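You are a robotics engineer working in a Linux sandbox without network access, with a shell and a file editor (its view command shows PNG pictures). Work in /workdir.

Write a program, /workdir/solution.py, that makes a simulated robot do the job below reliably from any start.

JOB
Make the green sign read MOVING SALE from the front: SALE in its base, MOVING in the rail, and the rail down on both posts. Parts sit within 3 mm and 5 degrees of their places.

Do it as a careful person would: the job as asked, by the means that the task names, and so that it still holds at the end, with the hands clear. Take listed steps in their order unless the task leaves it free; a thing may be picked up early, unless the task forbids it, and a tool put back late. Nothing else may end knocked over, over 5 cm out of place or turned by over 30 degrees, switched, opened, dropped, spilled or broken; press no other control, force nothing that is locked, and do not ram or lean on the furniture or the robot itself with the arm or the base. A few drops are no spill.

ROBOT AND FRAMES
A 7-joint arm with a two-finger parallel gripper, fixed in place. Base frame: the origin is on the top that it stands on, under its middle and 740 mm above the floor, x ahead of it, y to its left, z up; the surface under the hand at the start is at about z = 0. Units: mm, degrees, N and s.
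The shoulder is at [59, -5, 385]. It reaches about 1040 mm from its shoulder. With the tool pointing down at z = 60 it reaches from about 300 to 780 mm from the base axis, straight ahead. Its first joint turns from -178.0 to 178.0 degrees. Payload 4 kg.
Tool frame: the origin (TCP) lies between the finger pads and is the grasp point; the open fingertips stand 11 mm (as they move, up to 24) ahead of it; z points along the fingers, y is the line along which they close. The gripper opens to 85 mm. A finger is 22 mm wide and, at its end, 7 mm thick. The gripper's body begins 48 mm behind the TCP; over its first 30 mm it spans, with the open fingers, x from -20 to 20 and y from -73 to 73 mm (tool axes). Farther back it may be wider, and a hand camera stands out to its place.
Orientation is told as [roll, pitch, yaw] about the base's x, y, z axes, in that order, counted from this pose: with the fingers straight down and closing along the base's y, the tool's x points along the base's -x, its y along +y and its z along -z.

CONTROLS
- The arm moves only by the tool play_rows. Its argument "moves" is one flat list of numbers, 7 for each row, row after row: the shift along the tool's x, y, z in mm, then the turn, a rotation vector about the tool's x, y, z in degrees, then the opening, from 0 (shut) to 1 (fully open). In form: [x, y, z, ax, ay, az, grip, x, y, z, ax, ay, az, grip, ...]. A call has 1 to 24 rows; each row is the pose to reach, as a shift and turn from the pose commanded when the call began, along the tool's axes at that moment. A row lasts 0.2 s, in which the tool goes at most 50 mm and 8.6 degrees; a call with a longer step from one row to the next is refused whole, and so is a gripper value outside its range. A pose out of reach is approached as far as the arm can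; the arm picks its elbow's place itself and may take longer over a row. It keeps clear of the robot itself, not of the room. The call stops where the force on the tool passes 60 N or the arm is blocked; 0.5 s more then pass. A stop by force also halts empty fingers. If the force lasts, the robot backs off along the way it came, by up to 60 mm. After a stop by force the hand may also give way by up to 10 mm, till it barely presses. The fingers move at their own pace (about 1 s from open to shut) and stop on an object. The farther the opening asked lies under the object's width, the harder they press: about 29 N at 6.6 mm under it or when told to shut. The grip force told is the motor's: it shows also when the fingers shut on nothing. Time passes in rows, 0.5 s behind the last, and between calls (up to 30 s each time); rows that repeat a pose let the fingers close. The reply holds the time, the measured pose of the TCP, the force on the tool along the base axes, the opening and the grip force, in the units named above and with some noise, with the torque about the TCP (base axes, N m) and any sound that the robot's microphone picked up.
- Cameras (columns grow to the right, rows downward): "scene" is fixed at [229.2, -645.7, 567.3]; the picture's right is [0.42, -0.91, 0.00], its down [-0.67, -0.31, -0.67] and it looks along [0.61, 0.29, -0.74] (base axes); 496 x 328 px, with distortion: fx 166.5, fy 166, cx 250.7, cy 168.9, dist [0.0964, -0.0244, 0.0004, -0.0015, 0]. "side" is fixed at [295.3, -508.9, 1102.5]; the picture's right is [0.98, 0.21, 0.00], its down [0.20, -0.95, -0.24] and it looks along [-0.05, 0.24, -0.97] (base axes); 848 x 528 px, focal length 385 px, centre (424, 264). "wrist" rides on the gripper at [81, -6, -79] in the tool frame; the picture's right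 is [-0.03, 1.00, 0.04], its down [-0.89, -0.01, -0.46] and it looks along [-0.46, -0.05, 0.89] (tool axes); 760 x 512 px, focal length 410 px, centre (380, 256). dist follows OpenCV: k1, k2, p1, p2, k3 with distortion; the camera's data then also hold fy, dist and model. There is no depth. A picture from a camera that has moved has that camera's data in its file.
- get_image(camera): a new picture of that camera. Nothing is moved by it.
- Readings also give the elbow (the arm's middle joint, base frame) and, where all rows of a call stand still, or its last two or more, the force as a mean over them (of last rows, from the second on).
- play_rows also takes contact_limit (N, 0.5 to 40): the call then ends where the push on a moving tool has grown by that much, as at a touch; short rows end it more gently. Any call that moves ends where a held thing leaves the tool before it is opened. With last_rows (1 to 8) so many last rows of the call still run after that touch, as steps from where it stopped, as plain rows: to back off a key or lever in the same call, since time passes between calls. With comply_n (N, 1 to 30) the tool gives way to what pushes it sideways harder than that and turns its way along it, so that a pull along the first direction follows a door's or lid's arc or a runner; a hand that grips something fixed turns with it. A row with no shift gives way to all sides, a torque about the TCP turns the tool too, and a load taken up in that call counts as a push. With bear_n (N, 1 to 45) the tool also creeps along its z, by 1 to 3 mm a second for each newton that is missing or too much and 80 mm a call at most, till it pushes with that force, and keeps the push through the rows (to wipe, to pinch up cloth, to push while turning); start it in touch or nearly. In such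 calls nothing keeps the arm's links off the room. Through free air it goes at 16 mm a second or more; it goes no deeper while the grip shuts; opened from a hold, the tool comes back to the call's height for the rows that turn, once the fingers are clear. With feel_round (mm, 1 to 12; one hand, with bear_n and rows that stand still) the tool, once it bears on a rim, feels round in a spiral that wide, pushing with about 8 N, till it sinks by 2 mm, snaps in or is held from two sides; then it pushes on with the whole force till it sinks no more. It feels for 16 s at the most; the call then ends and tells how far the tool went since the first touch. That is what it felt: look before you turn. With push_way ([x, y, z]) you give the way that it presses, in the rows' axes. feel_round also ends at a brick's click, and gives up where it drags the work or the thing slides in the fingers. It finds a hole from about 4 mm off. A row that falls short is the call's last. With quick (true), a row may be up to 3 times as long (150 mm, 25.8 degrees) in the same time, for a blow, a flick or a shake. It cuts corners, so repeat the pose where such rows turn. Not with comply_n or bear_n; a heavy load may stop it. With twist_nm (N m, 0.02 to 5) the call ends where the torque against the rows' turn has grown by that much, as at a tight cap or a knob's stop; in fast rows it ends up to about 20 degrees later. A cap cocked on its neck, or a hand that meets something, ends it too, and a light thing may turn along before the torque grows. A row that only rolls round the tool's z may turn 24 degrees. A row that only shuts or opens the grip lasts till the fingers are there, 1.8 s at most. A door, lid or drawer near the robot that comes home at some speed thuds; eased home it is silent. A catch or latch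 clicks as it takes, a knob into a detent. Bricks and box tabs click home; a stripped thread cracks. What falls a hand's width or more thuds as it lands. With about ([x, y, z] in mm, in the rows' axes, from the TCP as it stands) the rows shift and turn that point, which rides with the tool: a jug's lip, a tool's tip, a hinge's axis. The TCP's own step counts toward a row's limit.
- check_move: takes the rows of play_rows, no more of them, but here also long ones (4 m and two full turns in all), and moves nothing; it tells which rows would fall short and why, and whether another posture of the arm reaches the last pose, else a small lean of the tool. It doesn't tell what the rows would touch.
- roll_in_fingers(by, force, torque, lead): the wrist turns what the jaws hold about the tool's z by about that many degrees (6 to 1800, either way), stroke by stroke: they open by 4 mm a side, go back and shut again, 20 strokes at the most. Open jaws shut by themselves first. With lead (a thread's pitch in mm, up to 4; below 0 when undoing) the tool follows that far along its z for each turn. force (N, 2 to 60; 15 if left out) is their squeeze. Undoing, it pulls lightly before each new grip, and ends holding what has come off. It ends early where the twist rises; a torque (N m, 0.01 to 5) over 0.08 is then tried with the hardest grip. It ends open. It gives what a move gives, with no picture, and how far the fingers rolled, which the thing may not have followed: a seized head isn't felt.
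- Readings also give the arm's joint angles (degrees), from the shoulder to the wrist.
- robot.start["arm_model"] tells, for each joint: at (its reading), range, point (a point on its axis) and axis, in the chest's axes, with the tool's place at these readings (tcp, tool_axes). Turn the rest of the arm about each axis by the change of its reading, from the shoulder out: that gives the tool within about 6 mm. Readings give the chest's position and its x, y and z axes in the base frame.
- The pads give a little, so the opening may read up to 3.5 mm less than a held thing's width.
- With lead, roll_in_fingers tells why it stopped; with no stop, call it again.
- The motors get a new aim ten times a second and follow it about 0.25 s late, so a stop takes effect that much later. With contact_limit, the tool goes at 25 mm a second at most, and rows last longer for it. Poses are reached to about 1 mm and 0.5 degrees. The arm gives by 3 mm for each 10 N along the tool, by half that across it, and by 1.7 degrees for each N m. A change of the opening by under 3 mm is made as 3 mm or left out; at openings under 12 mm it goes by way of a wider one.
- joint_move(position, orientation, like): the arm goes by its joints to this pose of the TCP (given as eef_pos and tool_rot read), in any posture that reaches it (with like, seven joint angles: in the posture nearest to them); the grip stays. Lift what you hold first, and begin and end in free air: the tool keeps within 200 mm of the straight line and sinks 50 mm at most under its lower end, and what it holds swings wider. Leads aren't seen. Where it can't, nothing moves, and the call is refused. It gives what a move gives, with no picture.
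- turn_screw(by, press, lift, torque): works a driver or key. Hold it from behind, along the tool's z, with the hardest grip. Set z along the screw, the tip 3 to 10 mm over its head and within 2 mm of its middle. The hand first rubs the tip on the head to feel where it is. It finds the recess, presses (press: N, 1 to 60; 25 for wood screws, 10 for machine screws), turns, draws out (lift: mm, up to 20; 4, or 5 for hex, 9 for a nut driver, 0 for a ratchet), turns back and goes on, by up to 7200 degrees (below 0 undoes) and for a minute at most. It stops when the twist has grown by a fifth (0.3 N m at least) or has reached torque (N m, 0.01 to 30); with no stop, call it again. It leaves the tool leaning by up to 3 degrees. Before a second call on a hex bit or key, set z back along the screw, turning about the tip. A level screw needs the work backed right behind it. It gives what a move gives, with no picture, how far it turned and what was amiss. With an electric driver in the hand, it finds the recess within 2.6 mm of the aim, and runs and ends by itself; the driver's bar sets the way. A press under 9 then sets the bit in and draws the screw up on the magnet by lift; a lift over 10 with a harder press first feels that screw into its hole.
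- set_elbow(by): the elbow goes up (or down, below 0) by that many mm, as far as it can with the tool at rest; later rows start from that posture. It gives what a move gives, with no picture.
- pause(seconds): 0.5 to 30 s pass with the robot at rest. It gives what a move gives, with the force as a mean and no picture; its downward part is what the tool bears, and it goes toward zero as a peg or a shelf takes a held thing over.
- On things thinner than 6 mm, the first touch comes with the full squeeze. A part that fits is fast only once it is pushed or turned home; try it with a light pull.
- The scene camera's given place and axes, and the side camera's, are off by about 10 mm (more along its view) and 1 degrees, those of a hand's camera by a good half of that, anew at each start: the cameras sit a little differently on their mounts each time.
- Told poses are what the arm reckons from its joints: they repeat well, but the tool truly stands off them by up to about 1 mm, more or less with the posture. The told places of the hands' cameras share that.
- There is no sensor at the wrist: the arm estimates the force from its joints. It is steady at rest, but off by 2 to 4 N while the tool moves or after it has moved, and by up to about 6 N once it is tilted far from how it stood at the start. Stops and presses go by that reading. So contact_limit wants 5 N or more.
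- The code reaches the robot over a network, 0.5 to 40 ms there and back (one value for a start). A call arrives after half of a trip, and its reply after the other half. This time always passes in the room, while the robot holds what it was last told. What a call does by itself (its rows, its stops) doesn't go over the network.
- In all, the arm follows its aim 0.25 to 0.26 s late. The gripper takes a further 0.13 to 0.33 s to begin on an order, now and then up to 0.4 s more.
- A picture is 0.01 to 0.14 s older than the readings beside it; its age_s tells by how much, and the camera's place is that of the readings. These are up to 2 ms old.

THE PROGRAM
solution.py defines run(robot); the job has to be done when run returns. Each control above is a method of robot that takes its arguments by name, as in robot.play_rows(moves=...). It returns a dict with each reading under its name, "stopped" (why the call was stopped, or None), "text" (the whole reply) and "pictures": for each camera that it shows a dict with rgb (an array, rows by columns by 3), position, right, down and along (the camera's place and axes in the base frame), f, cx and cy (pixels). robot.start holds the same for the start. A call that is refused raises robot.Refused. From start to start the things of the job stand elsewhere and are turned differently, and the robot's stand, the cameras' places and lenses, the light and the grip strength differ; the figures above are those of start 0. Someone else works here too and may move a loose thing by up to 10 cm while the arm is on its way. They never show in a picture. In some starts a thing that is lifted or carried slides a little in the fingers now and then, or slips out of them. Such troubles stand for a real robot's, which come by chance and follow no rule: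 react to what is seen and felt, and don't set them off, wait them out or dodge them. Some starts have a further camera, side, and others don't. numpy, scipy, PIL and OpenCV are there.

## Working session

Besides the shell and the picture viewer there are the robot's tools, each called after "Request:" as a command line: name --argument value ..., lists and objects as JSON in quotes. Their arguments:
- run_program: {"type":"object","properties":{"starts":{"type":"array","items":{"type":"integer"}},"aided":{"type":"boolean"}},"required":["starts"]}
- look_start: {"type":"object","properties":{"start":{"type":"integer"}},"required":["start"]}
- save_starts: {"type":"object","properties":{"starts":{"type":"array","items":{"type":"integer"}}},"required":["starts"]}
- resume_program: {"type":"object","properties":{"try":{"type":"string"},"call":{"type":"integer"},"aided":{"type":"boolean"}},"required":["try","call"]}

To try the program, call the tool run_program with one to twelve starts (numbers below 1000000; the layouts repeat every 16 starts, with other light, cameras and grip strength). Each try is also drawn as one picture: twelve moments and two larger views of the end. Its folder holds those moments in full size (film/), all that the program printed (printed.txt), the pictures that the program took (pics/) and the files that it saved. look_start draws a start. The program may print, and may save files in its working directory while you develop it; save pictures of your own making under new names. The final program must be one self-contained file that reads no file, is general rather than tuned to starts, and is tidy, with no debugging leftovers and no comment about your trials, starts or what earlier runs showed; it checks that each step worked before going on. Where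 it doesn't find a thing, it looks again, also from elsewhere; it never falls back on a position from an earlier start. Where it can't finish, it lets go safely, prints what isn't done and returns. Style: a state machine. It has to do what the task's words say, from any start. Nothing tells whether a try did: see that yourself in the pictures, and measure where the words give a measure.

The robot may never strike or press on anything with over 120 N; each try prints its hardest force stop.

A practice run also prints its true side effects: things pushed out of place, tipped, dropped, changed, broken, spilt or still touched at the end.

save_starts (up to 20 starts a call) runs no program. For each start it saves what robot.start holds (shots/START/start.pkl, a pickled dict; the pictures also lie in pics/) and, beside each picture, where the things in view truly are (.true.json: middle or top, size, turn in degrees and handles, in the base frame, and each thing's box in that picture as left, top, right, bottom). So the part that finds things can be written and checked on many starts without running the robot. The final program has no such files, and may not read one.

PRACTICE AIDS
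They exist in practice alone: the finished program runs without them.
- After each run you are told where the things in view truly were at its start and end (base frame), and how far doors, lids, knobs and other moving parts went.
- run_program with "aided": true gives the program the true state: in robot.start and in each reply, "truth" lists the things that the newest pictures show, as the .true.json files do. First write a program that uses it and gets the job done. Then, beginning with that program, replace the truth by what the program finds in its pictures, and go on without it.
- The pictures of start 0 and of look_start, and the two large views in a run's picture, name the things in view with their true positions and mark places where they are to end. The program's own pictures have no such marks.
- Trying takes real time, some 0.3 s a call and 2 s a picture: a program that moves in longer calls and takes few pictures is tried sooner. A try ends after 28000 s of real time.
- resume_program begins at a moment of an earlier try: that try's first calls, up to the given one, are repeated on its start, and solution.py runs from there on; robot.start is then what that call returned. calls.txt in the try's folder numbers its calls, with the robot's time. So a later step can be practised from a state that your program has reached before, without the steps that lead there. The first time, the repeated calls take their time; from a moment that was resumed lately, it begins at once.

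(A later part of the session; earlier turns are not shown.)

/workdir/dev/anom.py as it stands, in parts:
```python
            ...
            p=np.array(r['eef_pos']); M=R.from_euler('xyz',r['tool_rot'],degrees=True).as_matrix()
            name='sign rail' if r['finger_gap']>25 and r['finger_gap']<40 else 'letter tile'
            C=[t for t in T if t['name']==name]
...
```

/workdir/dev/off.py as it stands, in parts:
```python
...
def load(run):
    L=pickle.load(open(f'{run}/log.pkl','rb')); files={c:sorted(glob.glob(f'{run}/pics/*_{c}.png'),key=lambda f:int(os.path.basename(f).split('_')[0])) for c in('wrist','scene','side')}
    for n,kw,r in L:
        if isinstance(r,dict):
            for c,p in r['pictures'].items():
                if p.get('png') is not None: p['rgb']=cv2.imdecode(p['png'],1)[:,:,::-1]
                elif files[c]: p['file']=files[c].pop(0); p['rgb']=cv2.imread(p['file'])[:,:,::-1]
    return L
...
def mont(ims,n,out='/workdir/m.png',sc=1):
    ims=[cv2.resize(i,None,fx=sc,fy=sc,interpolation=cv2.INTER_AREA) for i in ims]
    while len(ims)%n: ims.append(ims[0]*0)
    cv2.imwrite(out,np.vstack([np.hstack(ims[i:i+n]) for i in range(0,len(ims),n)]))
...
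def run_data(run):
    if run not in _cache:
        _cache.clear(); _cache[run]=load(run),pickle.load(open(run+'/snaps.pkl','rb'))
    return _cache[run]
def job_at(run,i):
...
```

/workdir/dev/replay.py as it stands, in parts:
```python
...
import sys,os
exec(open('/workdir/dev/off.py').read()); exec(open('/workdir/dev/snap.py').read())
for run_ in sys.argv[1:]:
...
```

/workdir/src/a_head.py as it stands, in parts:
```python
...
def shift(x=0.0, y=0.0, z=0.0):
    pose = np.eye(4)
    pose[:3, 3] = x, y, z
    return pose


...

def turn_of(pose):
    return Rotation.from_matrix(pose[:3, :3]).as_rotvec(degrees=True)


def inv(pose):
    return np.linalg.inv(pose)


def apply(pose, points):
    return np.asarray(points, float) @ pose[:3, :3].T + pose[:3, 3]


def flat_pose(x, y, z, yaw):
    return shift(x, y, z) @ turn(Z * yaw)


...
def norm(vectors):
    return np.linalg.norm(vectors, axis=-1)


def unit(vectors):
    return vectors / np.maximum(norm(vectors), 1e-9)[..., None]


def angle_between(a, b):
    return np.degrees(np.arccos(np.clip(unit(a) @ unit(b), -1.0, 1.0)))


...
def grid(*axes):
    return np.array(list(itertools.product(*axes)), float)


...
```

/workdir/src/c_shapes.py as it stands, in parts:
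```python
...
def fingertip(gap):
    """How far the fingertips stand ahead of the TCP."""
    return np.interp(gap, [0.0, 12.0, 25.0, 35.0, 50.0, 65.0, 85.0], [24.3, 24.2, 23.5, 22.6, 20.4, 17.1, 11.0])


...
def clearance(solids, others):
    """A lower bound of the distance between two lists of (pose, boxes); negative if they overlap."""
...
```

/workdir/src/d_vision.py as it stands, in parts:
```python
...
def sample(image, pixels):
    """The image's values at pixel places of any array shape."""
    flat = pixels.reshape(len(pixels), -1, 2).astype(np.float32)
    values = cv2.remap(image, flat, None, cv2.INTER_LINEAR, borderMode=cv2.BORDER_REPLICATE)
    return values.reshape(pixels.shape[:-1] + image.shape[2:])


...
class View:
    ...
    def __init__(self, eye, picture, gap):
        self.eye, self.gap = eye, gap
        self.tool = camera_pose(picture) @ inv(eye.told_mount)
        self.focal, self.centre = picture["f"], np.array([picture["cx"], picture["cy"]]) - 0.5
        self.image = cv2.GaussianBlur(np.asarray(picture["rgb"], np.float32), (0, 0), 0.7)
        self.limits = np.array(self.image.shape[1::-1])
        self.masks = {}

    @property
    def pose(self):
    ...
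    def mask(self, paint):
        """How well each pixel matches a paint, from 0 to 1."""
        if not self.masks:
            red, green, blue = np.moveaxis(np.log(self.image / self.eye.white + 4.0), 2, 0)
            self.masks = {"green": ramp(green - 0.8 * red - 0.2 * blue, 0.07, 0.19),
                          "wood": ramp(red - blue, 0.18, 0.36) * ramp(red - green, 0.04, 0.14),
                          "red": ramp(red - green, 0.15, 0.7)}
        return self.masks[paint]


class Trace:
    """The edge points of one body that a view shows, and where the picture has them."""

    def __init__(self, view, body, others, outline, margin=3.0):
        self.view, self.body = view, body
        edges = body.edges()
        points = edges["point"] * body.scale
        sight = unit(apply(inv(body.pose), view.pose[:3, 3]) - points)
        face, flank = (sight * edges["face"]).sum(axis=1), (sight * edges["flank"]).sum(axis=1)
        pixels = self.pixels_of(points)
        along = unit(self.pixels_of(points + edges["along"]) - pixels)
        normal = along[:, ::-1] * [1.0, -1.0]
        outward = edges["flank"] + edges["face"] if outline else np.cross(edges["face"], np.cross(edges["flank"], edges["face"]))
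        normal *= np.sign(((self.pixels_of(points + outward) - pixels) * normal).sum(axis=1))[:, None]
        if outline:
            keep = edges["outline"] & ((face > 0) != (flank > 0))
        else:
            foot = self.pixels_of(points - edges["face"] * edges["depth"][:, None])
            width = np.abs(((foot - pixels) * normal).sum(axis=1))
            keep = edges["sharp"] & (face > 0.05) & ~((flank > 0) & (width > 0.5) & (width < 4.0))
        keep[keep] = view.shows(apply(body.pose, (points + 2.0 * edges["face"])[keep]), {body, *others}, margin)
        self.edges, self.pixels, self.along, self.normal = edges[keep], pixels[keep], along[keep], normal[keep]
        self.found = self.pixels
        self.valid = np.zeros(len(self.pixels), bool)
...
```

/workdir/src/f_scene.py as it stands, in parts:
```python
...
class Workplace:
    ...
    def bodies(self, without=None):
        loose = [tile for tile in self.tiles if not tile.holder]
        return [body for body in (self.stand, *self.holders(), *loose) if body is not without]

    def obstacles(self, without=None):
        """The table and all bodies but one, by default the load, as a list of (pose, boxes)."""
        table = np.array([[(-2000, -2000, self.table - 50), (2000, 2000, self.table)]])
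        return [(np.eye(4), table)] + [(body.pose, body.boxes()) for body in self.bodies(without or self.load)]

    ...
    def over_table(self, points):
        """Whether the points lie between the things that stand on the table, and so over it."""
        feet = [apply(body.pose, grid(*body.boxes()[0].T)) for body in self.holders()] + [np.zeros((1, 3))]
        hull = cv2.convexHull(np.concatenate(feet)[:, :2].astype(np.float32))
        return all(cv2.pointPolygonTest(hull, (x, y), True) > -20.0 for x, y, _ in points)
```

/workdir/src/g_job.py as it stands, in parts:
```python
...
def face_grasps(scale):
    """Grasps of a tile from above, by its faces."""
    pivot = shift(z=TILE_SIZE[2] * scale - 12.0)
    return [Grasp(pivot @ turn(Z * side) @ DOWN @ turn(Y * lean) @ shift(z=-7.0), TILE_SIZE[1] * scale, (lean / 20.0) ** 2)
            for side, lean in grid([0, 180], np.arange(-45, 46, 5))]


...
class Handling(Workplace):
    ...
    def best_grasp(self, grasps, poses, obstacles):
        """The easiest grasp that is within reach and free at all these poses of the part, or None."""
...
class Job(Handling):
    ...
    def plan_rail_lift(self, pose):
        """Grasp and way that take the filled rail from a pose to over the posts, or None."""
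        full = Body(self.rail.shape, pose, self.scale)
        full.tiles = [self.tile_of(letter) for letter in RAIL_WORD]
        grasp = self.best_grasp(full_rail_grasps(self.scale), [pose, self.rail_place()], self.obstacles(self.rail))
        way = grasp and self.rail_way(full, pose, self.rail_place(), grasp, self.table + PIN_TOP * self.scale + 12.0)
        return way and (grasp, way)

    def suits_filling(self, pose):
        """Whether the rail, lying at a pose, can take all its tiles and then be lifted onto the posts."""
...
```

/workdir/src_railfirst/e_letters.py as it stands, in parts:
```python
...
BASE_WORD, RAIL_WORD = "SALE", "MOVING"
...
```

View /workdir/m.png

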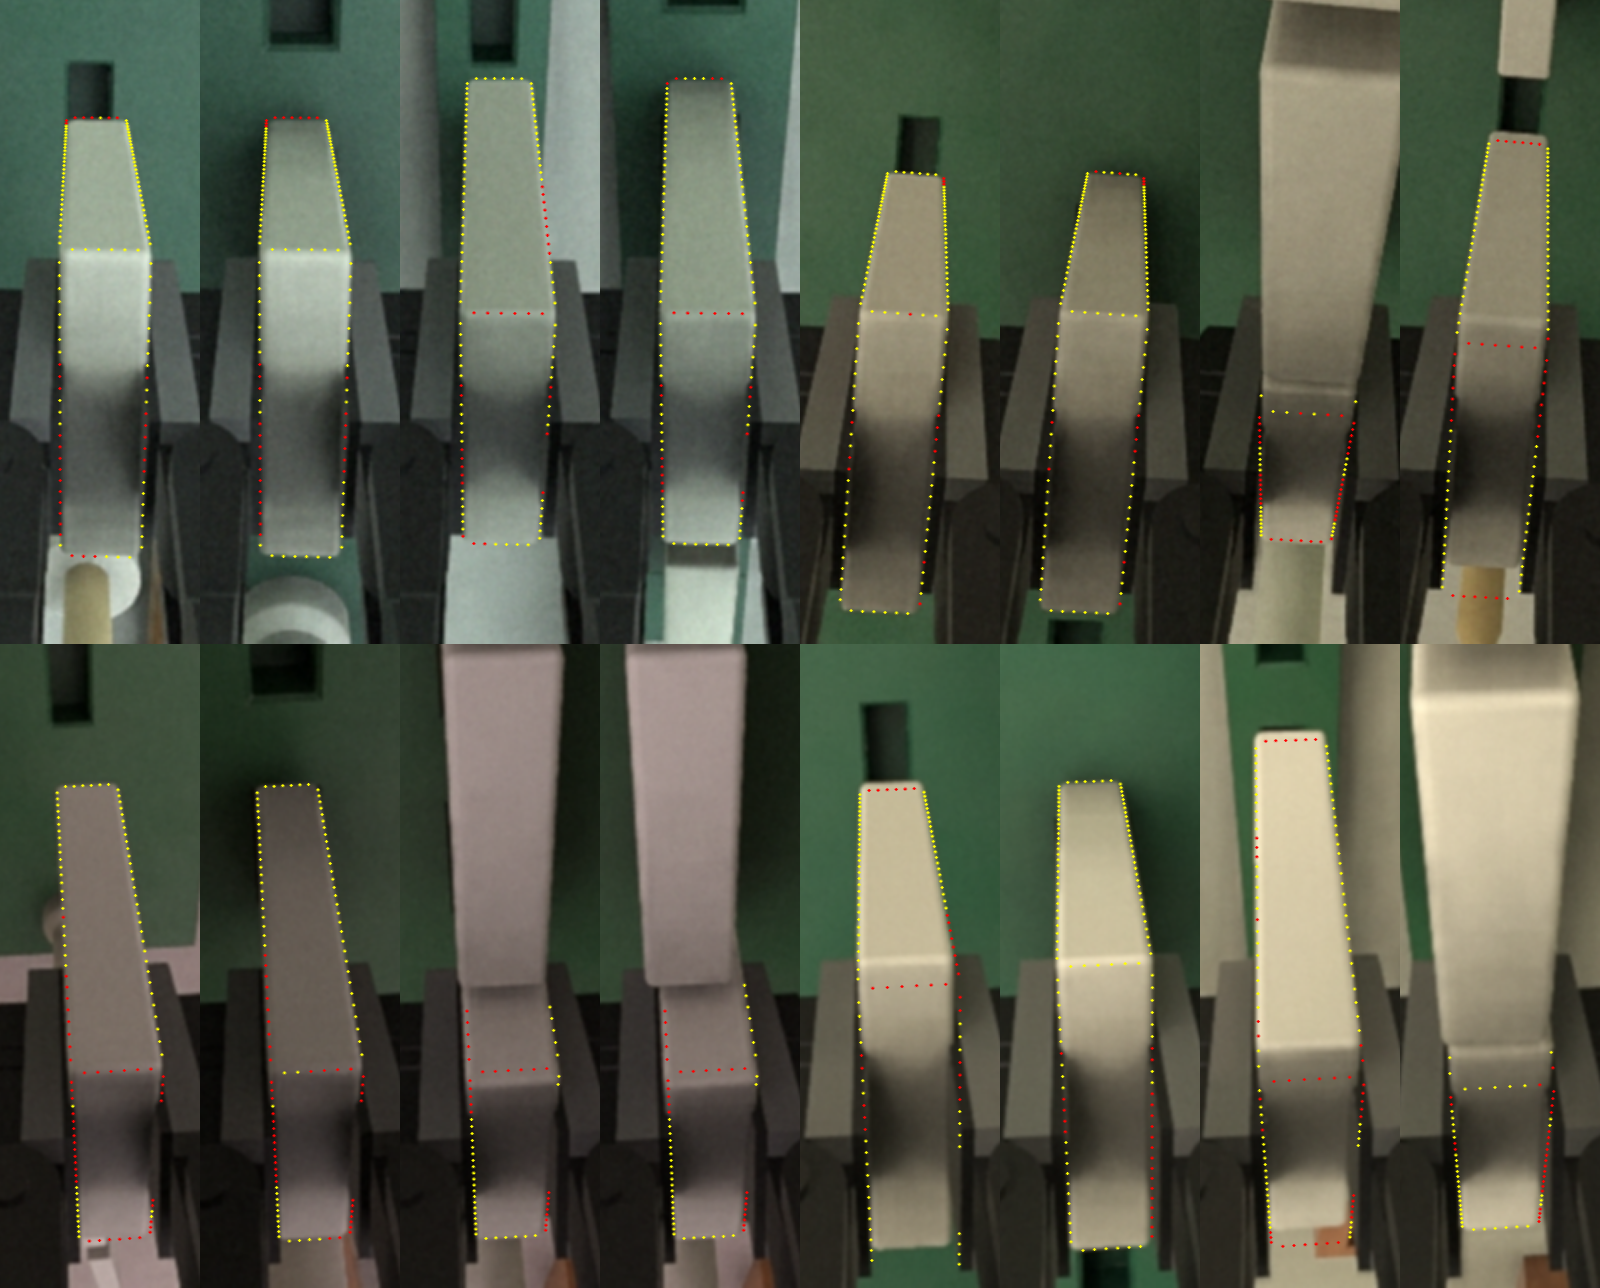

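```bash
cd /workdir && python3 - <<'E'
def sub(path,old,new,count=1):
    s=open(path).read(); assert old in s,(path,old); open(path,'w').write(s.replace(old,new,count))
sub('src/d_vision.py','''        self.masks = {}

    @property''','''        self.masks, self.fields = {}, {}

    @property''')
sub('src/d_vision.py','''        return self.masks[paint]
''','''        return self.masks[paint]

    def edge_field(self, blur):
        """The way that edges run at each pixel, as cosine and sine of twice their angle; faint edges count too."""
        if blur not in self.fields:
            down, right = np.gradient(np.log(self.image + 25.0), axis=(0, 1))
            xx, yy, xy = (right * right).mean(axis=2), (down * down).mean(axis=2), (right * down).mean(axis=2)
            grain = 5.0 * np.median(xx + yy) + 0.004 ** 2
            field = np.dstack([yy - xx, -2.0 * xy]) / (xx + yy + grain)[..., None]
            self.fields[blur] = cv2.GaussianBlur(field, (0, 0), blur)
        return self.fields[blur]

    def edge_support(self, edges, scale, poses, blur):
        """For each of many poses of a part and each of its edge points: the picture's support, and whether it faces us."""
        local = (inv(self.pose) @ poses).astype(np.float32)
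        points, along, face, flank = [edges[name].astype(np.float32) @ local[:, :3, :3].transpose(0, 2, 1)
                                      for name in ("point", "along", "face", "flank")]
        points = points * scale + local[:, None, :3, 3]
        flat = points[..., :2] / points[..., 2:]
        pixels = self.centre + self.focal * flat
        x, y = np.moveaxis(unit(along[..., :2] - flat * along[..., 2:]), 2, 0)
        field = sample(self.edge_field(blur), pixels)
        facing = ((points * face).sum(axis=2) < 0) | ((points * flank).sum(axis=2) < 0)
        inside = ((pixels > 2.0) & (pixels < self.limits - 3.0)).all(axis=2)
        return field[..., 0] * (x * x - y * y) + field[..., 1] * 2.0 * x * y, facing & inside
''')
sub('src/d_vision.py','''    flat = pixels.reshape(len(pixels), -1, 2).astype(np.float32)
    values = cv2.remap(image, flat, None, cv2.INTER_LINEAR, borderMode=cv2.BORDER_REPLICATE)
    return values.reshape(pixels.shape[:-1] + image.shape[2:])''','''    flat = pixels.reshape(len(pixels), -1, 2).astype(np.float32)
    values = [cv2.remap(image, rows, None, cv2.INTER_LINEAR, borderMode=cv2.BORDER_REPLICATE)
              for rows in np.array_split(flat, len(flat) // 30000 + 1)]
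    return np.concatenate(values).reshape(pixels.shape[:-1] + image.shape[2:])''')
sub('src/a_head.py','''def turn_of(pose):''','''def many_poses(shifts, rotvecs):
    poses = np.tile(np.eye(4), (len(shifts), 1, 1))
    poses[:, :3, 3], poses[:, :3, :3] = shifts, Rotation.from_rotvec(rotvecs, degrees=True).as_matrix()
    return poses


def turn_of(pose):''')
E
cat > /tmp/h.py <<'E'
exec(open('dev/off.py').read())
def slid_grip(view, load, grip, others):
    down = view.tool[2, :3] * [-1.0, 0.0, -1.0]
    steps = grid(np.arange(-14.0, 26.0, 0.5), np.arange(-3.0, 3.1, 0.5), np.arange(-9.0, 9.1, 0.75))
    pads = shift(z=fingertip(view.gap) - 12.0)
    grips = pads @ many_poses(steps[:, :1] * down + steps[:, 1:2] * np.cross(Y, down), steps[:, 2:] * Y) @ inv(pads) @ grip
    edges = Trace(view, load, others, False, 0.0).edges
    across = np.abs(edges["along"] @ grip[1, :3]) > 0.7
    edges, weights = np.concatenate([edges[across], edges[~across][::4]]), None
    support, seen = view.edge_support(edges, load.scale, view.tool @ grips, 1.2)
    scores = np.where(seen, support, 0.5).sum(axis=1) - np.abs(steps) @ [0.06, 0.5, 0.2]
    k=np.argmax(scores); k0=np.argmin(np.abs(steps).sum(1))
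    return grips[k], steps[k], scores[k]-scores[k0]
if __name__=='__main__':
  E=[]
  for run in sys.argv[1:]:
    L,S=run_data(run); print(run); g0=None; n=0
    for i,s in S.items():
        if not isinstance(s['load'],int): g0=None; continue
        j,v=job_at(run,i)
        if g0 is None: g0=j.grip; n=0
        n+=1
        if n>3: continue
        j.load.pose=v.tool@g0
        t0=time.time(); g,st,gain=slid_grip(v,j.load,g0,j.bodies()); dt=time.time()-t0
        c0=apply(v.tool@g0,[0,0,25*j.scale]); c=apply(v.tool@g,[0,0,25*j.scale])
        T=min([t for t in v.truth if t['name']=='letter tile'],key=lambda t:norm(t['centre']-c0))
        M=(v.tool@g0)[:3,:3].T; e0=M@(T['centre']-c0); e=M@(T['centre']-c)
        E.append([n,*e0,*e])
        if norm(e0)>2 or norm(e)>1.7: print(' ',i,n,'true slide',e0,'err',e,'tilt',T['tilt'],'%.1f'%angle_between((v.tool@g)[:3,2],Z),st,'gain %.1f'%gain,'%.1fs'%dt)
  E=np.array(E); m=norm(E[:,1:4])<2; print(E[m].std(0),E[m].mean(0))
E
python3 /tmp/h.py runs/013_start{2,6,7} runs/014_start{0,12,14,15,20,22}
```

```text
runs/013_start2
  58 1 true slide [0.51 0.49 0.56] err [-0.74  0.49  1.56] tilt 0 0.7 [ 1.   -1.5   0.75] gain 1.7 0.3s
  184 1 true slide [ 0.71  0.4  -1.51] err [1.2  0.39 2.49] tilt 0 0.2 [ 4.  -0.5  0. ] gain 6.0 0.2s
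  206 1 true slide [  1.1    0.15 -11.51] err [-0.13  0.11  0.44] tilt 5 3.7 [12.    0.   -3.75] gain 10.8 0.2s
  238 2 true slide [-1.34  0.11 -9.85] err [-2.39  0.1  -6.67] tilt 45 44.9 [3.  1.5 0. ] gain 3.5 0.2s
  241 3 true slide [-1.02 -0.07 -9.99] err [-4.17 -0.09 -5.37] tilt 45 44.7 [5.5 1.  0. ] gain 3.0 0.2s
runs/013_start6
  103 1 true slide [ 1.   -0.84  0.31] err [ 1.5  -0.84  0.81] tilt 0 0.0 [ 0.5 -0.5  0. ] gain 0.0 0.2s
  165 1 true slide [ 1.63 -0.2  -0.21] err [ 2.13 -0.2   0.29] tilt 0 0.3 [ 0.5 -0.5  0. ] gain 1.3 0.2s
  234 2 true slide [ 1.01 -1.23  0.96] err [ 1.01 -1.23  0.96] tilt 0 0.2 [0. 0. 0.] gain 0.0 0.1s
  251 1 true slide [-1.14 -0.24  1.54] err [-1.36 -0.24  1.54] tilt 0 0.7 [ 0.   -0.5   0.75] gain 0.6 0.2s
  271 1 true slide [ 1.31 -0.75  1.26] err [ 1.31 -0.75  1.26] tilt 0 0.1 [0. 0. 0.] gain 0.0 0.2s
  286 2 true slide [ 1.98 -0.84  1.18] err [ 2.2  -0.84  1.2 ] tilt 1 0.2 [ 0.   -0.5   0.75] gain 3.5 0.2s
runs/013_start7
  123 1 true slide [ 1.03  0.12 -8.72] err [-0.63  0.08  0.79] tilt 3 3.0 [ 9.5 -0.5 -3. ] gain 10.2 0.2s
  156 2 true slide [-0.37 -0.36 -6.8 ] err [-1.28 -0.39  0.04] tilt 49 57.3 [7.5 3.  7.5] gain 9.7 0.2s
  159 3 true slide [ 0.05 -0.11 -7.19] err [-2.55 -0.14  0.73] tilt 47 55.6 [9. 3. 6.] gain 11.3 0.2s
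runs/014_start0
runs/014_start12
  78 1 true slide [ 0.78 -0.08  0.33] err [ 0.79 -0.09 -1.67] tilt 0 0.3 [-2.  0.  0.] gain 4.3 0.2s
  81 2 true slide [0.83 0.26 0.  ] err [1.7  0.26 0.45] tilt 0 3.2 [0.5 0.  3. ] gain 0.2 0.1s
  108 1 true slide [ 0.82 -1.16  0.34] err [-1.19 -1.16  0.83] tilt 0 0.1 [ 0.5 -2.   0. ] gain 6.4 0.2s
  147 1 true slide [-0.37 -0.48  0.18] err [ 0.13 -0.48 -1.82] tilt 0 0.1 [-2.   0.5  0. ] gain 2.5 0.2s
  255 1 true slide [ 1.37 -0.53  0.96] err [ 1.65 -0.53  0.95] tilt 0 0.9 [ 0.   -0.5   0.75] gain 1.1 0.2s
runs/014_start14
  69 1 true slide [ 0.33 -0.02 -2.6 ] err [-0.94 -0.03  0.9 ] tilt 0 0.7 [ 3.5  -1.5   0.75] gain 6.0 0.3s
  72 2 true slide [ 0.45 -0.23 -2.2 ] err [-0.32 -0.23  0.8 ] tilt 0 0.7 [ 3.   -1.    0.75] gain 7.1 0.2s
  111 1 true slide [-1.16 -0.17 -1.62] err [-1.66 -0.17  0.88] tilt 1 0.1 [ 2.5 -0.5  0. ] gain 13.8 0.2s
  137 2 true slide [-1.88 -0.1   0.25] err [-1.88 -0.1   0.25] tilt 0 0.2 [0. 0. 0.] gain 0.0 0.1s
runs/014_start15
  57 1 true slide [ 0.1   1.35 -5.78] err [-0.9   1.33 -0.28] tilt 0 0.2 [ 5.5 -1.   0. ] gain 9.5 0.2s
  60 2 true slide [-0.49  0.66 -6.28] err [-0.9   0.65 -1.77] tilt 1 2.2 [ 4.5  0.  -1.5] gain 7.9 0.2s
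  78 1 true slide [-1.69  0.95  0.15] err [-1.45  0.95 -0.33] tilt 0 0.8 [-0.5   0.   -0.75] gain 2.7 0.2s
  81 2 true slide [-1.64  0.44 -0.19] err [-1.16  0.44 -1.17] tilt 0 1.5 [-1.   0.  -1.5] gain 1.9 0.2s
  99 1 true slide [ 0.22  0.5  -3.7 ] err [-1.02  0.51 -0.68] tilt 1 0.6 [ 3.   -1.   -0.75] gain 4.3 0.2s
  102 2 true slide [ 0.75  0.63 -3.81] err [ 0.22  0.63 -0.76] tilt 0 0.4 [ 3.   0.  -1.5] gain 4.8 0.1s
  122 1 true slide [-1.57  0.96  0.41] err [-1.57  0.96  0.41] tilt 0 0.4 [0. 0. 0.] gain 0.0 0.2s
  125 2 true slide [-1.47  1.15  0.43] err [-1.23  1.15  0.41] tilt 0 0.7 [0.   0.   0.75] gain 0.7 0.1s
  180 1 true slide [-0.84  0.69 -0.38] err [-1.6   0.69  0.61] tilt 0 0.8 [ 1.   -1.    0.75] gain 1.1 0.2s
  203 1 true slide [-1.26  0.89 -1.63] err [-1.01  0.88  0.87] tilt 2 0.8 [ 2.5   0.5  -0.75] gain 15.3 0.2s
  206 2 true slide [-1.36  0.53 -1.97] err [-1.72  0.53  0.56] tilt 4 3.2 [ 2.5 -0.5  0. ] gain 6.4 0.1s
  229 2 true slide [-1.43  1.16 -0.23] err [-1.43  1.17  1.27] tilt 0 0.1 [1.5 0.  0. ] gain 1.1 0.1s
  249 1 true slide [-1.16  1.13 -3.17] err [-2.15  1.13  0.84] tilt 2 1.6 [ 4.  -0.5 -1.5] gain 9.4 0.2s
  252 2 true slide [-0.95  1.18 -3.34] err [-0.7   1.18 -0.35] tilt 0 0.8 [3.   0.   0.75] gain 4.6 0.1s
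  255 3 true slide [-0.39  0.75 -2.28] err [-0.24  0.75  0.25] tilt 1 1.7 [ 2.5   0.5  -0.75] gain 6.1 0.1s
  273 1 true slide [ 0.03  0.95 -9.01] err [-0.66  0.94  0.04] tilt 4 3.7 [ 9.   -0.5   3.75] gain 6.9 0.2s
  276 2 true slide [ 0.21  1.87 -9.93] err [-1.17  1.87 -3.9 ] tilt 0 1.1 [6. 0. 3.] gain 5.2 0.2s
runs/014_start20
  99 1 true slide [ 0.08 -0.05 -4.72] err [-0.92 -0.06 -0.18] tilt 2 1.3 [ 4.5 -0.5 -1.5] gain 11.8 0.2s
  102 2 true slide [ 0.13  0.24 -4.64] err [ 0.11  0.23 -0.62] tilt 5 3.9 [ 4.    0.   -0.75] gain 7.2 0.1s
  105 3 true slide [-0.53  0.05 -3.94] err [-0.41  0.04  0.07] tilt 7 5.9 [ 4.    0.   -0.75] gain 7.1 0.1s
  141 1 true slide [-0.71 -0.3  -4.58] err [-1.48 -0.29  0.92] tilt 0 0.8 [ 5.5  -1.    0.75] gain 13.0 0.2s
  144 2 true slide [-0.67  0.09 -4.29] err [-0.93  0.09  0.71] tilt 0 0.5 [ 5.    0.   -0.75] gain 9.7 0.1s
  226 1 true slide [ 0.4  -0.46 -6.56] err [ 0.41 -0.44 -0.56] tilt 1 0.1 [6. 0. 0.] gain 9.5 0.2s
  229 2 true slide [ 0.68 -0.25 -5.82] err [ 0.5  -0.24  0.18] tilt 1 1.8 [6. 0. 0.] gain 10.9 0.2s
  232 3 true slide [ 1.03 -0.15 -5.32] err [-1.02 -0.15 -3.38] tilt 1 1.6 [2. 2. 0.] gain 9.6 0.2s
  268 1 true slide [ 0.78 -0.03 -4.85] err [ 1.03 -0.04  0.14] tilt 2 0.6 [ 5.    0.   -0.75] gain 12.9 0.2s
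  271 2 true slide [ 0.62  0.72 -5.  ] err [ 0.83  0.71 -0.53] tilt 5 5.1 [ 4.5  0.  -1.5] gain 9.7 0.2s
  274 3 true slide [ 1.3  -0.04 -4.49] err [ 1.04 -0.05 -0.49] tilt 4 3.8 [4. 0. 0.] gain 9.8 0.2s
runs/014_start22
  59 1 true slide [  0.79  -0.02 -15.77] err [-0.68  0.01  1.27] tilt 3 3.1 [17.  -0.5 -3. ] gain 11.2 0.2s
  62 2 true slide [ -0.65  -0.22 -15.94] err [-0.86 -0.19  0.08] tilt 0 0.9 [16.    0.   -0.75] gain 8.8 0.2s
  65 3 true slide [ -1.16   0.15 -15.86] err [-1.33  0.19 -0.35] tilt 0 1.1 [15.5   0.   -0.75] gain 9.5 0.2s
[0.55 0.79 0.46 0.61 0.9  0.46 0.68] [ 1.54  0.19 -0.03  0.21  0.16 -0.03  0.41]
```

```bash
cd /workdir && cat > /tmp/a.py <<'E'
exec(open('dev/off.py').read())
L=load('runs/014_start13')
for i in range(80,87):
    n,kw,r=L[i]; print(i,n,r.get('time_s'),r.get('eef_pos'),kw.get('position'))
print([t for t in L[86][2]['truth'] if abs(t['centre'][0]-412)<5])
a=L[86][2]['pictures']['wrist']['rgb'][:,:,::-1]; b=cv2.resize(L[85][2]['pictures']['scene']['rgb'][:,:,::-1],(760,512))
L=load('runs/014_start11')
c=L[315][2]['pictures']['wrist']['rgb'][:,:,::-1]; d=L[303][2]['pictures']['wrist']['rgb'][:,:,::-1]
for i in range(308,315):
    n,kw,r=L[i]; print(i,n,kw if n=='joint_move' else '', r if isinstance(r,str) else (r.get('time_s'),r.get('eef_pos'),r.get('joint angles')))
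mont([a,b,c,d],2)
E
python3 /tmp/a.py
```

```text
80 play_rows 146.6 [463.9, 572.3, 74.3] None
81 get_image None None None
82 play_rows 147.8 [463.7, 572.1, 93.5] None
83 play_rows 149.1 [463.8, 571.6, 238.9] None
84 joint_move 155.0 [408.3, 415.2, 249.4] [317.9945168551414, 281.6437298067494, 238.07088882385796]
85 get_image None None None
86 get_image None None None
[{'name': 'letter tile', 'centre': [412.0, 421.0, 33.0], 'size': [50.0, 12.0, 73.0], 'yaw': -158.0, 'tilt': 1, 'foot_top_z': [-4.0, 70.0]}]
308 play_rows  (509.8, [312.1, 303.3, 210.7], [46.5, 27.3, -4.4, 112.2, 2.5, 40.8, 36.5])
309 play_rows  (511.6, [312.1, 303.3, 210.6], [46.6, 27.3, -4.4, 112.2, 2.5, 40.8, 36.5])
310 play_rows  (512.6, [312.1, 303.6, 231.0], [46.3, 25.1, -4.8, 110.8, 2.3, 44.5, 36.6])
311 joint_move {'position': [200.30849765748894, 297.13034062014384, 236.40791767548507], 'orientation': [2.274521872048719, 33.47281016463624, 171.5996090827127], 'like': [94.57505787619165, 24.94899852708954, 0.0, 124.9624688605437, 43.40432111742932, 50.226532921131245, -137.9948113638668]} it found no way there; nothing moved
312 play_rows  (518.0, [240.1, 296.4, 233.9], [84.7, 23.2, 14.4, 118.2, 16.7, 45.2, -47.4])
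313 play_rows  (523.2, [200.7, 297.0, 236.6], [85.9, 25.6, -10.8, 124.4, 46.9, 53.6, -141.7])
314 play_rows  (524.7, [200.3, 297.0, 97.0], [93.5, 47.6, -0.9, 127.7, 66.9, 35.7, -168.8])
```

View /workdir/m.png

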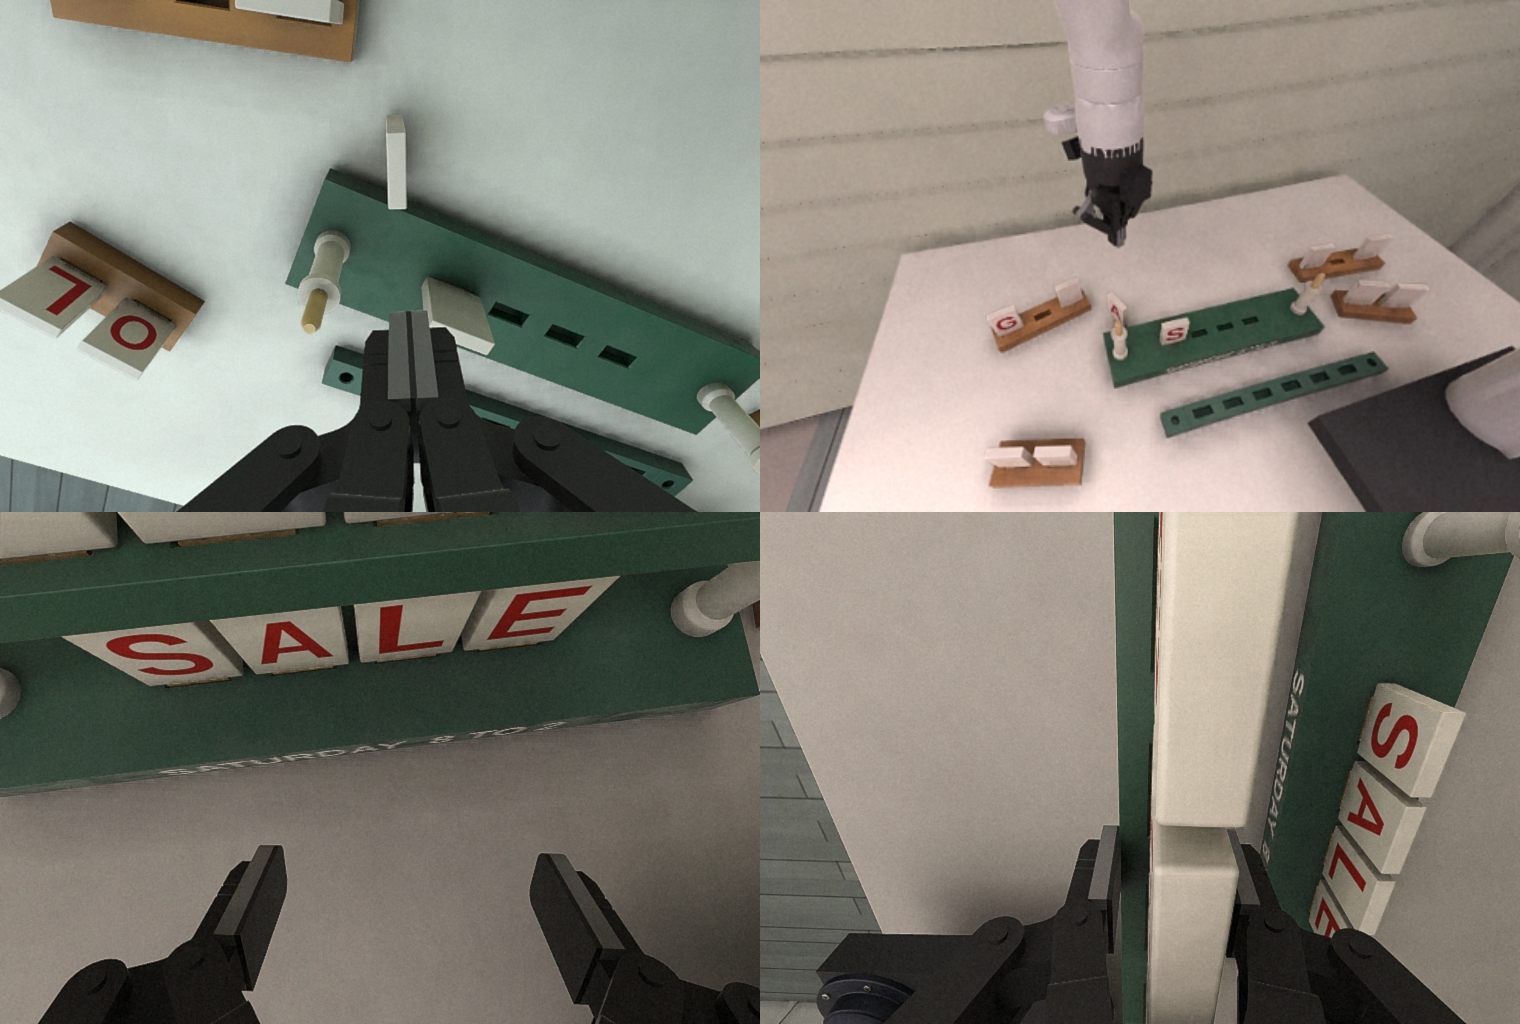

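```bash
cd /workdir && cat >> dev/off.py <<'E'
def plan_map(j,extra=(),k=0.45):
    im=np.full((int(1500*k),int(1150*k),3),255,np.uint8)
    P=lambda p:np.round(np.stack([(p[...,0]+150)*k,(750-p[...,1])*k],-1)).astype(np.int32)
    cv2.circle(im,tuple(P(j.arm.shoulder).tolist()),int(260*k),(200,200,200))
    for (pose,boxes),c in [(o,(0,0,0)) for o in j.obstacles(j)[1:]]+[(e,(0,0,255)) for e in extra]:
        for b in boxes: cv2.polylines(im,[cv2.convexHull(P(apply(pose,grid(*b.T))))],True,c)
    return im
E
cat > /tmp/a.py <<'E'
exec(open('dev/off.py').read())
from collections import Counter
ims=[]
for run in ('runs/014_start1','runs/014_start3','runs/014_start22'):
    L,S=run_data(run); j,v=job_at(run,max(i for i in S if S[i]['load'] is None)); self=j
    rail, toward_base = self.rail, turn_of(inv(self.rail.pose) @ self.base.pose)[2]
    C=Counter(); ex=[]
    for x,y,yaw in grid(np.arange(-240, 241, 40), np.arange(-300, 301, 20), [0.0, toward_base]):
        spot = rail.pose @ flat_pose(x, y, 0.0, yaw)
        if clearance([(spot, rail.boxes())], self.obstacles(rail)[1:]) < 20.0: C['clear']+=1
        elif not self.plan_rail_lift(spot): C['lift']+=1
        elif not self.suits_filling(spot): C['fill']+=1
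        elif not self.over_table(apply(spot, rail.boxes()[0])): C['table']+=1
        else: C['ok']+=1; ex.append((spot,rail.boxes())); print(x,y,yaw)
    print(C,[(t.letter,t.pose[:2,3].round()) for t in j.tiles]); ims.append(plan_map(j,ex))
    for t in map(j.tile_of,RAIL_WORD):
        print(t.letter,[(int(g.pose[1,1]),round(np.degrees(np.arcsin(g.pose[0,2])))) for g in face_grasps(j.scale) if j.best_grasp([g],[t.pose],j.obstacles())])
mont(ims,3)
E
python3 /tmp/a.py
```

```text
Counter({'clear': 662, 'lift': 72, 'fill': 65, 'table': 7}) [('M', array([660., -53.])), ('A', array([426., -67.])), ('G', array([762.,  27.])), ('I', array([ 173., -455.])), ('S', array([469., -32.])), ('N', array([ 251., -351.])), ('O', array([570., 190.])), ('L', array([ 384., -102.])), ('E', array([ 341., -137.])), ('V', array([  88., -196.]))]
M [(1, 45), (1, 40), (1, 35), (1, 30), (1, 25), (1, 20), (1, 15), (1, 10), (1, 5), (1, 0), (1, -5), (1, -10), (1, -15), (1, -20), (1, -25), (1, -30), (-1, -25), (-1, -20), (-1, -15), (-1, -10), (-1, -5), (-1, 0), (-1, 5), (-1, 10), (-1, 15), (-1, 20), (-1, 25), (-1, 30), (-1, 35), (-1, 40), (-1, 45)]
O [(1, 45), (1, 40), (1, 35), (1, 30), (1, 25), (1, 20), (1, 15), (1, 10), (1, 5), (1, 0), (1, -5), (1, -10), (1, -15), (1, -20), (1, -25), (1, -30), (1, -35), (1, -40), (-1, -40), (-1, -35), (-1, -30), (-1, -25), (-1, -20), (-1, -15), (-1, -10), (-1, -5), (-1, 0), (-1, 5), (-1, 10), (-1, 15), (-1, 20), (-1, 25), (-1, 30), (-1, 35), (-1, 40), (-1, 45)]
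V [(1, -20), (-1, -45), (-1, -40), (-1, -35), (-1, -30), (-1, -25), (-1, -20)]
I [(1, 25), (1, 20), (1, 15), (1, 10), (1, 5), (1, 0), (1, -5), (1, -10), (1, -15), (1, -20), (1, -25), (1, -30), (1, -35), (1, -40), (1, -45), (-1, -45), (-1, -40), (-1, -35), (-1, -30), (-1, -25), (-1, -20), (-1, -15), (-1, -10), (-1, -5), (-1, 0), (-1, 5), (-1, 10), (-1, 15), (-1, 20), (-1, 25), (-1, 30), (-1, 35), (-1, 40)]
N [(1, 25), (1, 20), (1, 15), (1, 10), (1, 5), (1, 0), (1, -5), (1, -10), (1, -15), (1, -20), (1, -25), (1, -30), (1, -35), (-1, -45), (-1, -40), (-1, -35), (-1, -30), (-1, -25), (-1, -20), (-1, -15), (-1, -10), (-1, -5), (-1, 0), (-1, 5), (-1, 10), (-1, 15), (-1, 20), (-1, 25), (-1, 30), (-1, 35), (-1, 40), (-1, 45)]
G [(1, 25), (1, 20), (1, 15), (1, 10), (1, 5), (1, 0), (1, -5), (-1, -5), (-1, 0), (-1, 5), (-1, 10), (-1, 15), (-1, 20), (-1, 25), (-1, 30), (-1, 35), (-1, 40), (-1, 45)]
Counter({'clear': 651, 'table': 82, 'lift': 73}) [('I', array([ 135., -372.])), ('S', array([417., -41.])), ('N', array([ 259., -353.])), ('M', array([605., -51.])), ('A', array([381., -80.])), ('G', array([697.,  33.])), ('E', array([ 310., -159.])), ('V', array([ 124., -247.])), ('O', array([573., 159.])), ('L', array([ 345., -120.]))]
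M [(1, 45), (1, 40), (1, 35), (1, 30), (1, 25), (1, 20), (1, 15), (1, 10), (1, 5), (1, 0), (1, -5), (1, -10), (1, -15), (1, -20), (1, -25), (1, -30), (1, -35), (1, -40), (1, -45), (-1, -25), (-1, -20), (-1, -15), (-1, -10), (-1, -5), (-1, 0), (-1, 5), (-1, 10), (-1, 15), (-1, 20), (-1, 25), (-1, 30), (-1, 35), (-1, 40), (-1, 45)]
O [(1, 20), (1, 15), (1, 10), (1, 5), (1, 0), (1, -5), (1, -10), (1, -15), (1, -20), (1, -25), (1, -30), (1, -35), (-1, -35), (-1, -30), (-1, -25), (-1, -20), (-1, -15), (-1, -10), (-1, -5), (-1, 0), (-1, 5), (-1, 10), (-1, 15), (-1, 20)]
V [(1, 45), (1, 40), (1, 35), (1, 30), (1, 25), (1, -10), (-1, 25), (-1, 30)]
I [(1, 45), (1, 40), (1, 35), (1, 30), (1, 25), (1, 20), (1, 15), (1, 10), (1, 5), (1, 0), (1, -5), (1, -10), (1, -15), (1, -20), (1, -25), (1, -30), (1, -35), (1, -40), (1, -45), (-1, -25), (-1, -20), (-1, -15), (-1, -10), (-1, -5), (-1, 0), (-1, 5), (-1, 10), (-1, 15), (-1, 20), (-1, 25), (-1, 30), (-1, 35), (-1, 40), (-1, 45)]
N [(1, 25), (1, 20), (1, 15), (1, 10), (1, 5), (1, 0), (1, -5), (1, -10), (1, -15), (1, -20), (1, -25), (1, -30), (1, -35), (1, -40), (1, -45), (-1, -45), (-1, -40), (-1, -35), (-1, -30), (-1, -25), (-1, -20), (-1, -15), (-1, -10), (-1, -5), (-1, 0), (-1, 5), (-1, 10), (-1, 15), (-1, 20), (-1, 25), (-1, 30), (-1, 35), (-1, 40), (-1, 45)]
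G [(1, 25), (1, 20), (1, 15), (1, 10), (1, 5), (1, 0), (1, -5), (1, -10), (1, -15), (1, -20), (-1, -20), (-1, -15), (-1, -10), (-1, -5), (-1, 0), (-1, 5), (-1, 10), (-1, 15), (-1, 20), (-1, 25), (-1, 30), (-1, 35), (-1, 40), (-1, 45)]
Counter({'clear': 648, 'table': 83, 'lift': 75}) [('I', array([ 119., -406.])), ('S', array([ 184., -402.])), ('N', array([ 250., -399.])), ('M', array([641.,  16.])), ('A', array([701.,  42.])), ('G', array([762.,  67.])), ('E', array([  97., -253.])), ('V', array([ 113., -189.])), ('O', array([564., 211.])), ('L', array([613., 253.]))]
M [(1, 25), (1, 20), (1, 15), (1, 10), (1, 5), (1, 0), (1, -5), (1, -10), (1, -15), (1, -20), (1, -25), (-1, -25), (-1, -20), (-1, -15), (-1, -10), (-1, -5), (-1, 0), (-1, 5), (-1, 10), (-1, 15), (-1, 20), (-1, 25)]
O [(1, 20), (1, 15), (1, 10), (1, 5), (1, 0), (1, -5), (1, -10), (1, -15), (1, -20), (1, -25), (1, -30), (-1, -30), (-1, -25), (-1, -20), (-1, -15), (-1, -10), (-1, -5), (-1, 0), (-1, 5), (-1, 10), (-1, 15), (-1, 20)]
V [(1, 45), (1, 40), (1, 35), (1, 30), (1, 25), (1, 20), (1, 15), (-1, 15)]
I [(1, 45), (1, 40), (1, 35), (1, 30), (1, 25), (1, 20), (1, 15), (1, 10), (1, 5), (1, 0), (1, -5), (1, -10), (1, -15), (1, -20), (1, -25), (1, -30), (1, -35), (1, -40), (1, -45), (-1, -25), (-1, -20), (-1, -15), (-1, -10), (-1, -5), (-1, 0), (-1, 5), (-1, 10), (-1, 15), (-1, 20), (-1, 25), (-1, 30), (-1, 35), (-1, 40), (-1, 45)]
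N [(1, 25), (1, 20), (1, 15), (1, 10), (1, 5), (1, 0), (1, -5), (1, -10), (1, -15), (1, -20), (1, -25), (1, -30), (1, -35), (1, -40), (1, -45), (-1, -45), (-1, -40), (-1, -35), (-1, -30), (-1, -25), (-1, -20), (-1, -15), (-1, -10), (-1, -5), (-1, 0), (-1, 5), (-1, 10), (-1, 15), (-1, 20), (-1, 25), (-1, 30), (-1, 35), (-1, 40), (-1, 45)]
G [(1, 25), (1, 20), (1, 15), (1, 10), (1, 5), (1, 0), (-1, 0), (-1, 5), (-1, 10), (-1, 15), (-1, 20), (-1, 25), (-1, 30), (-1, 35)]
```

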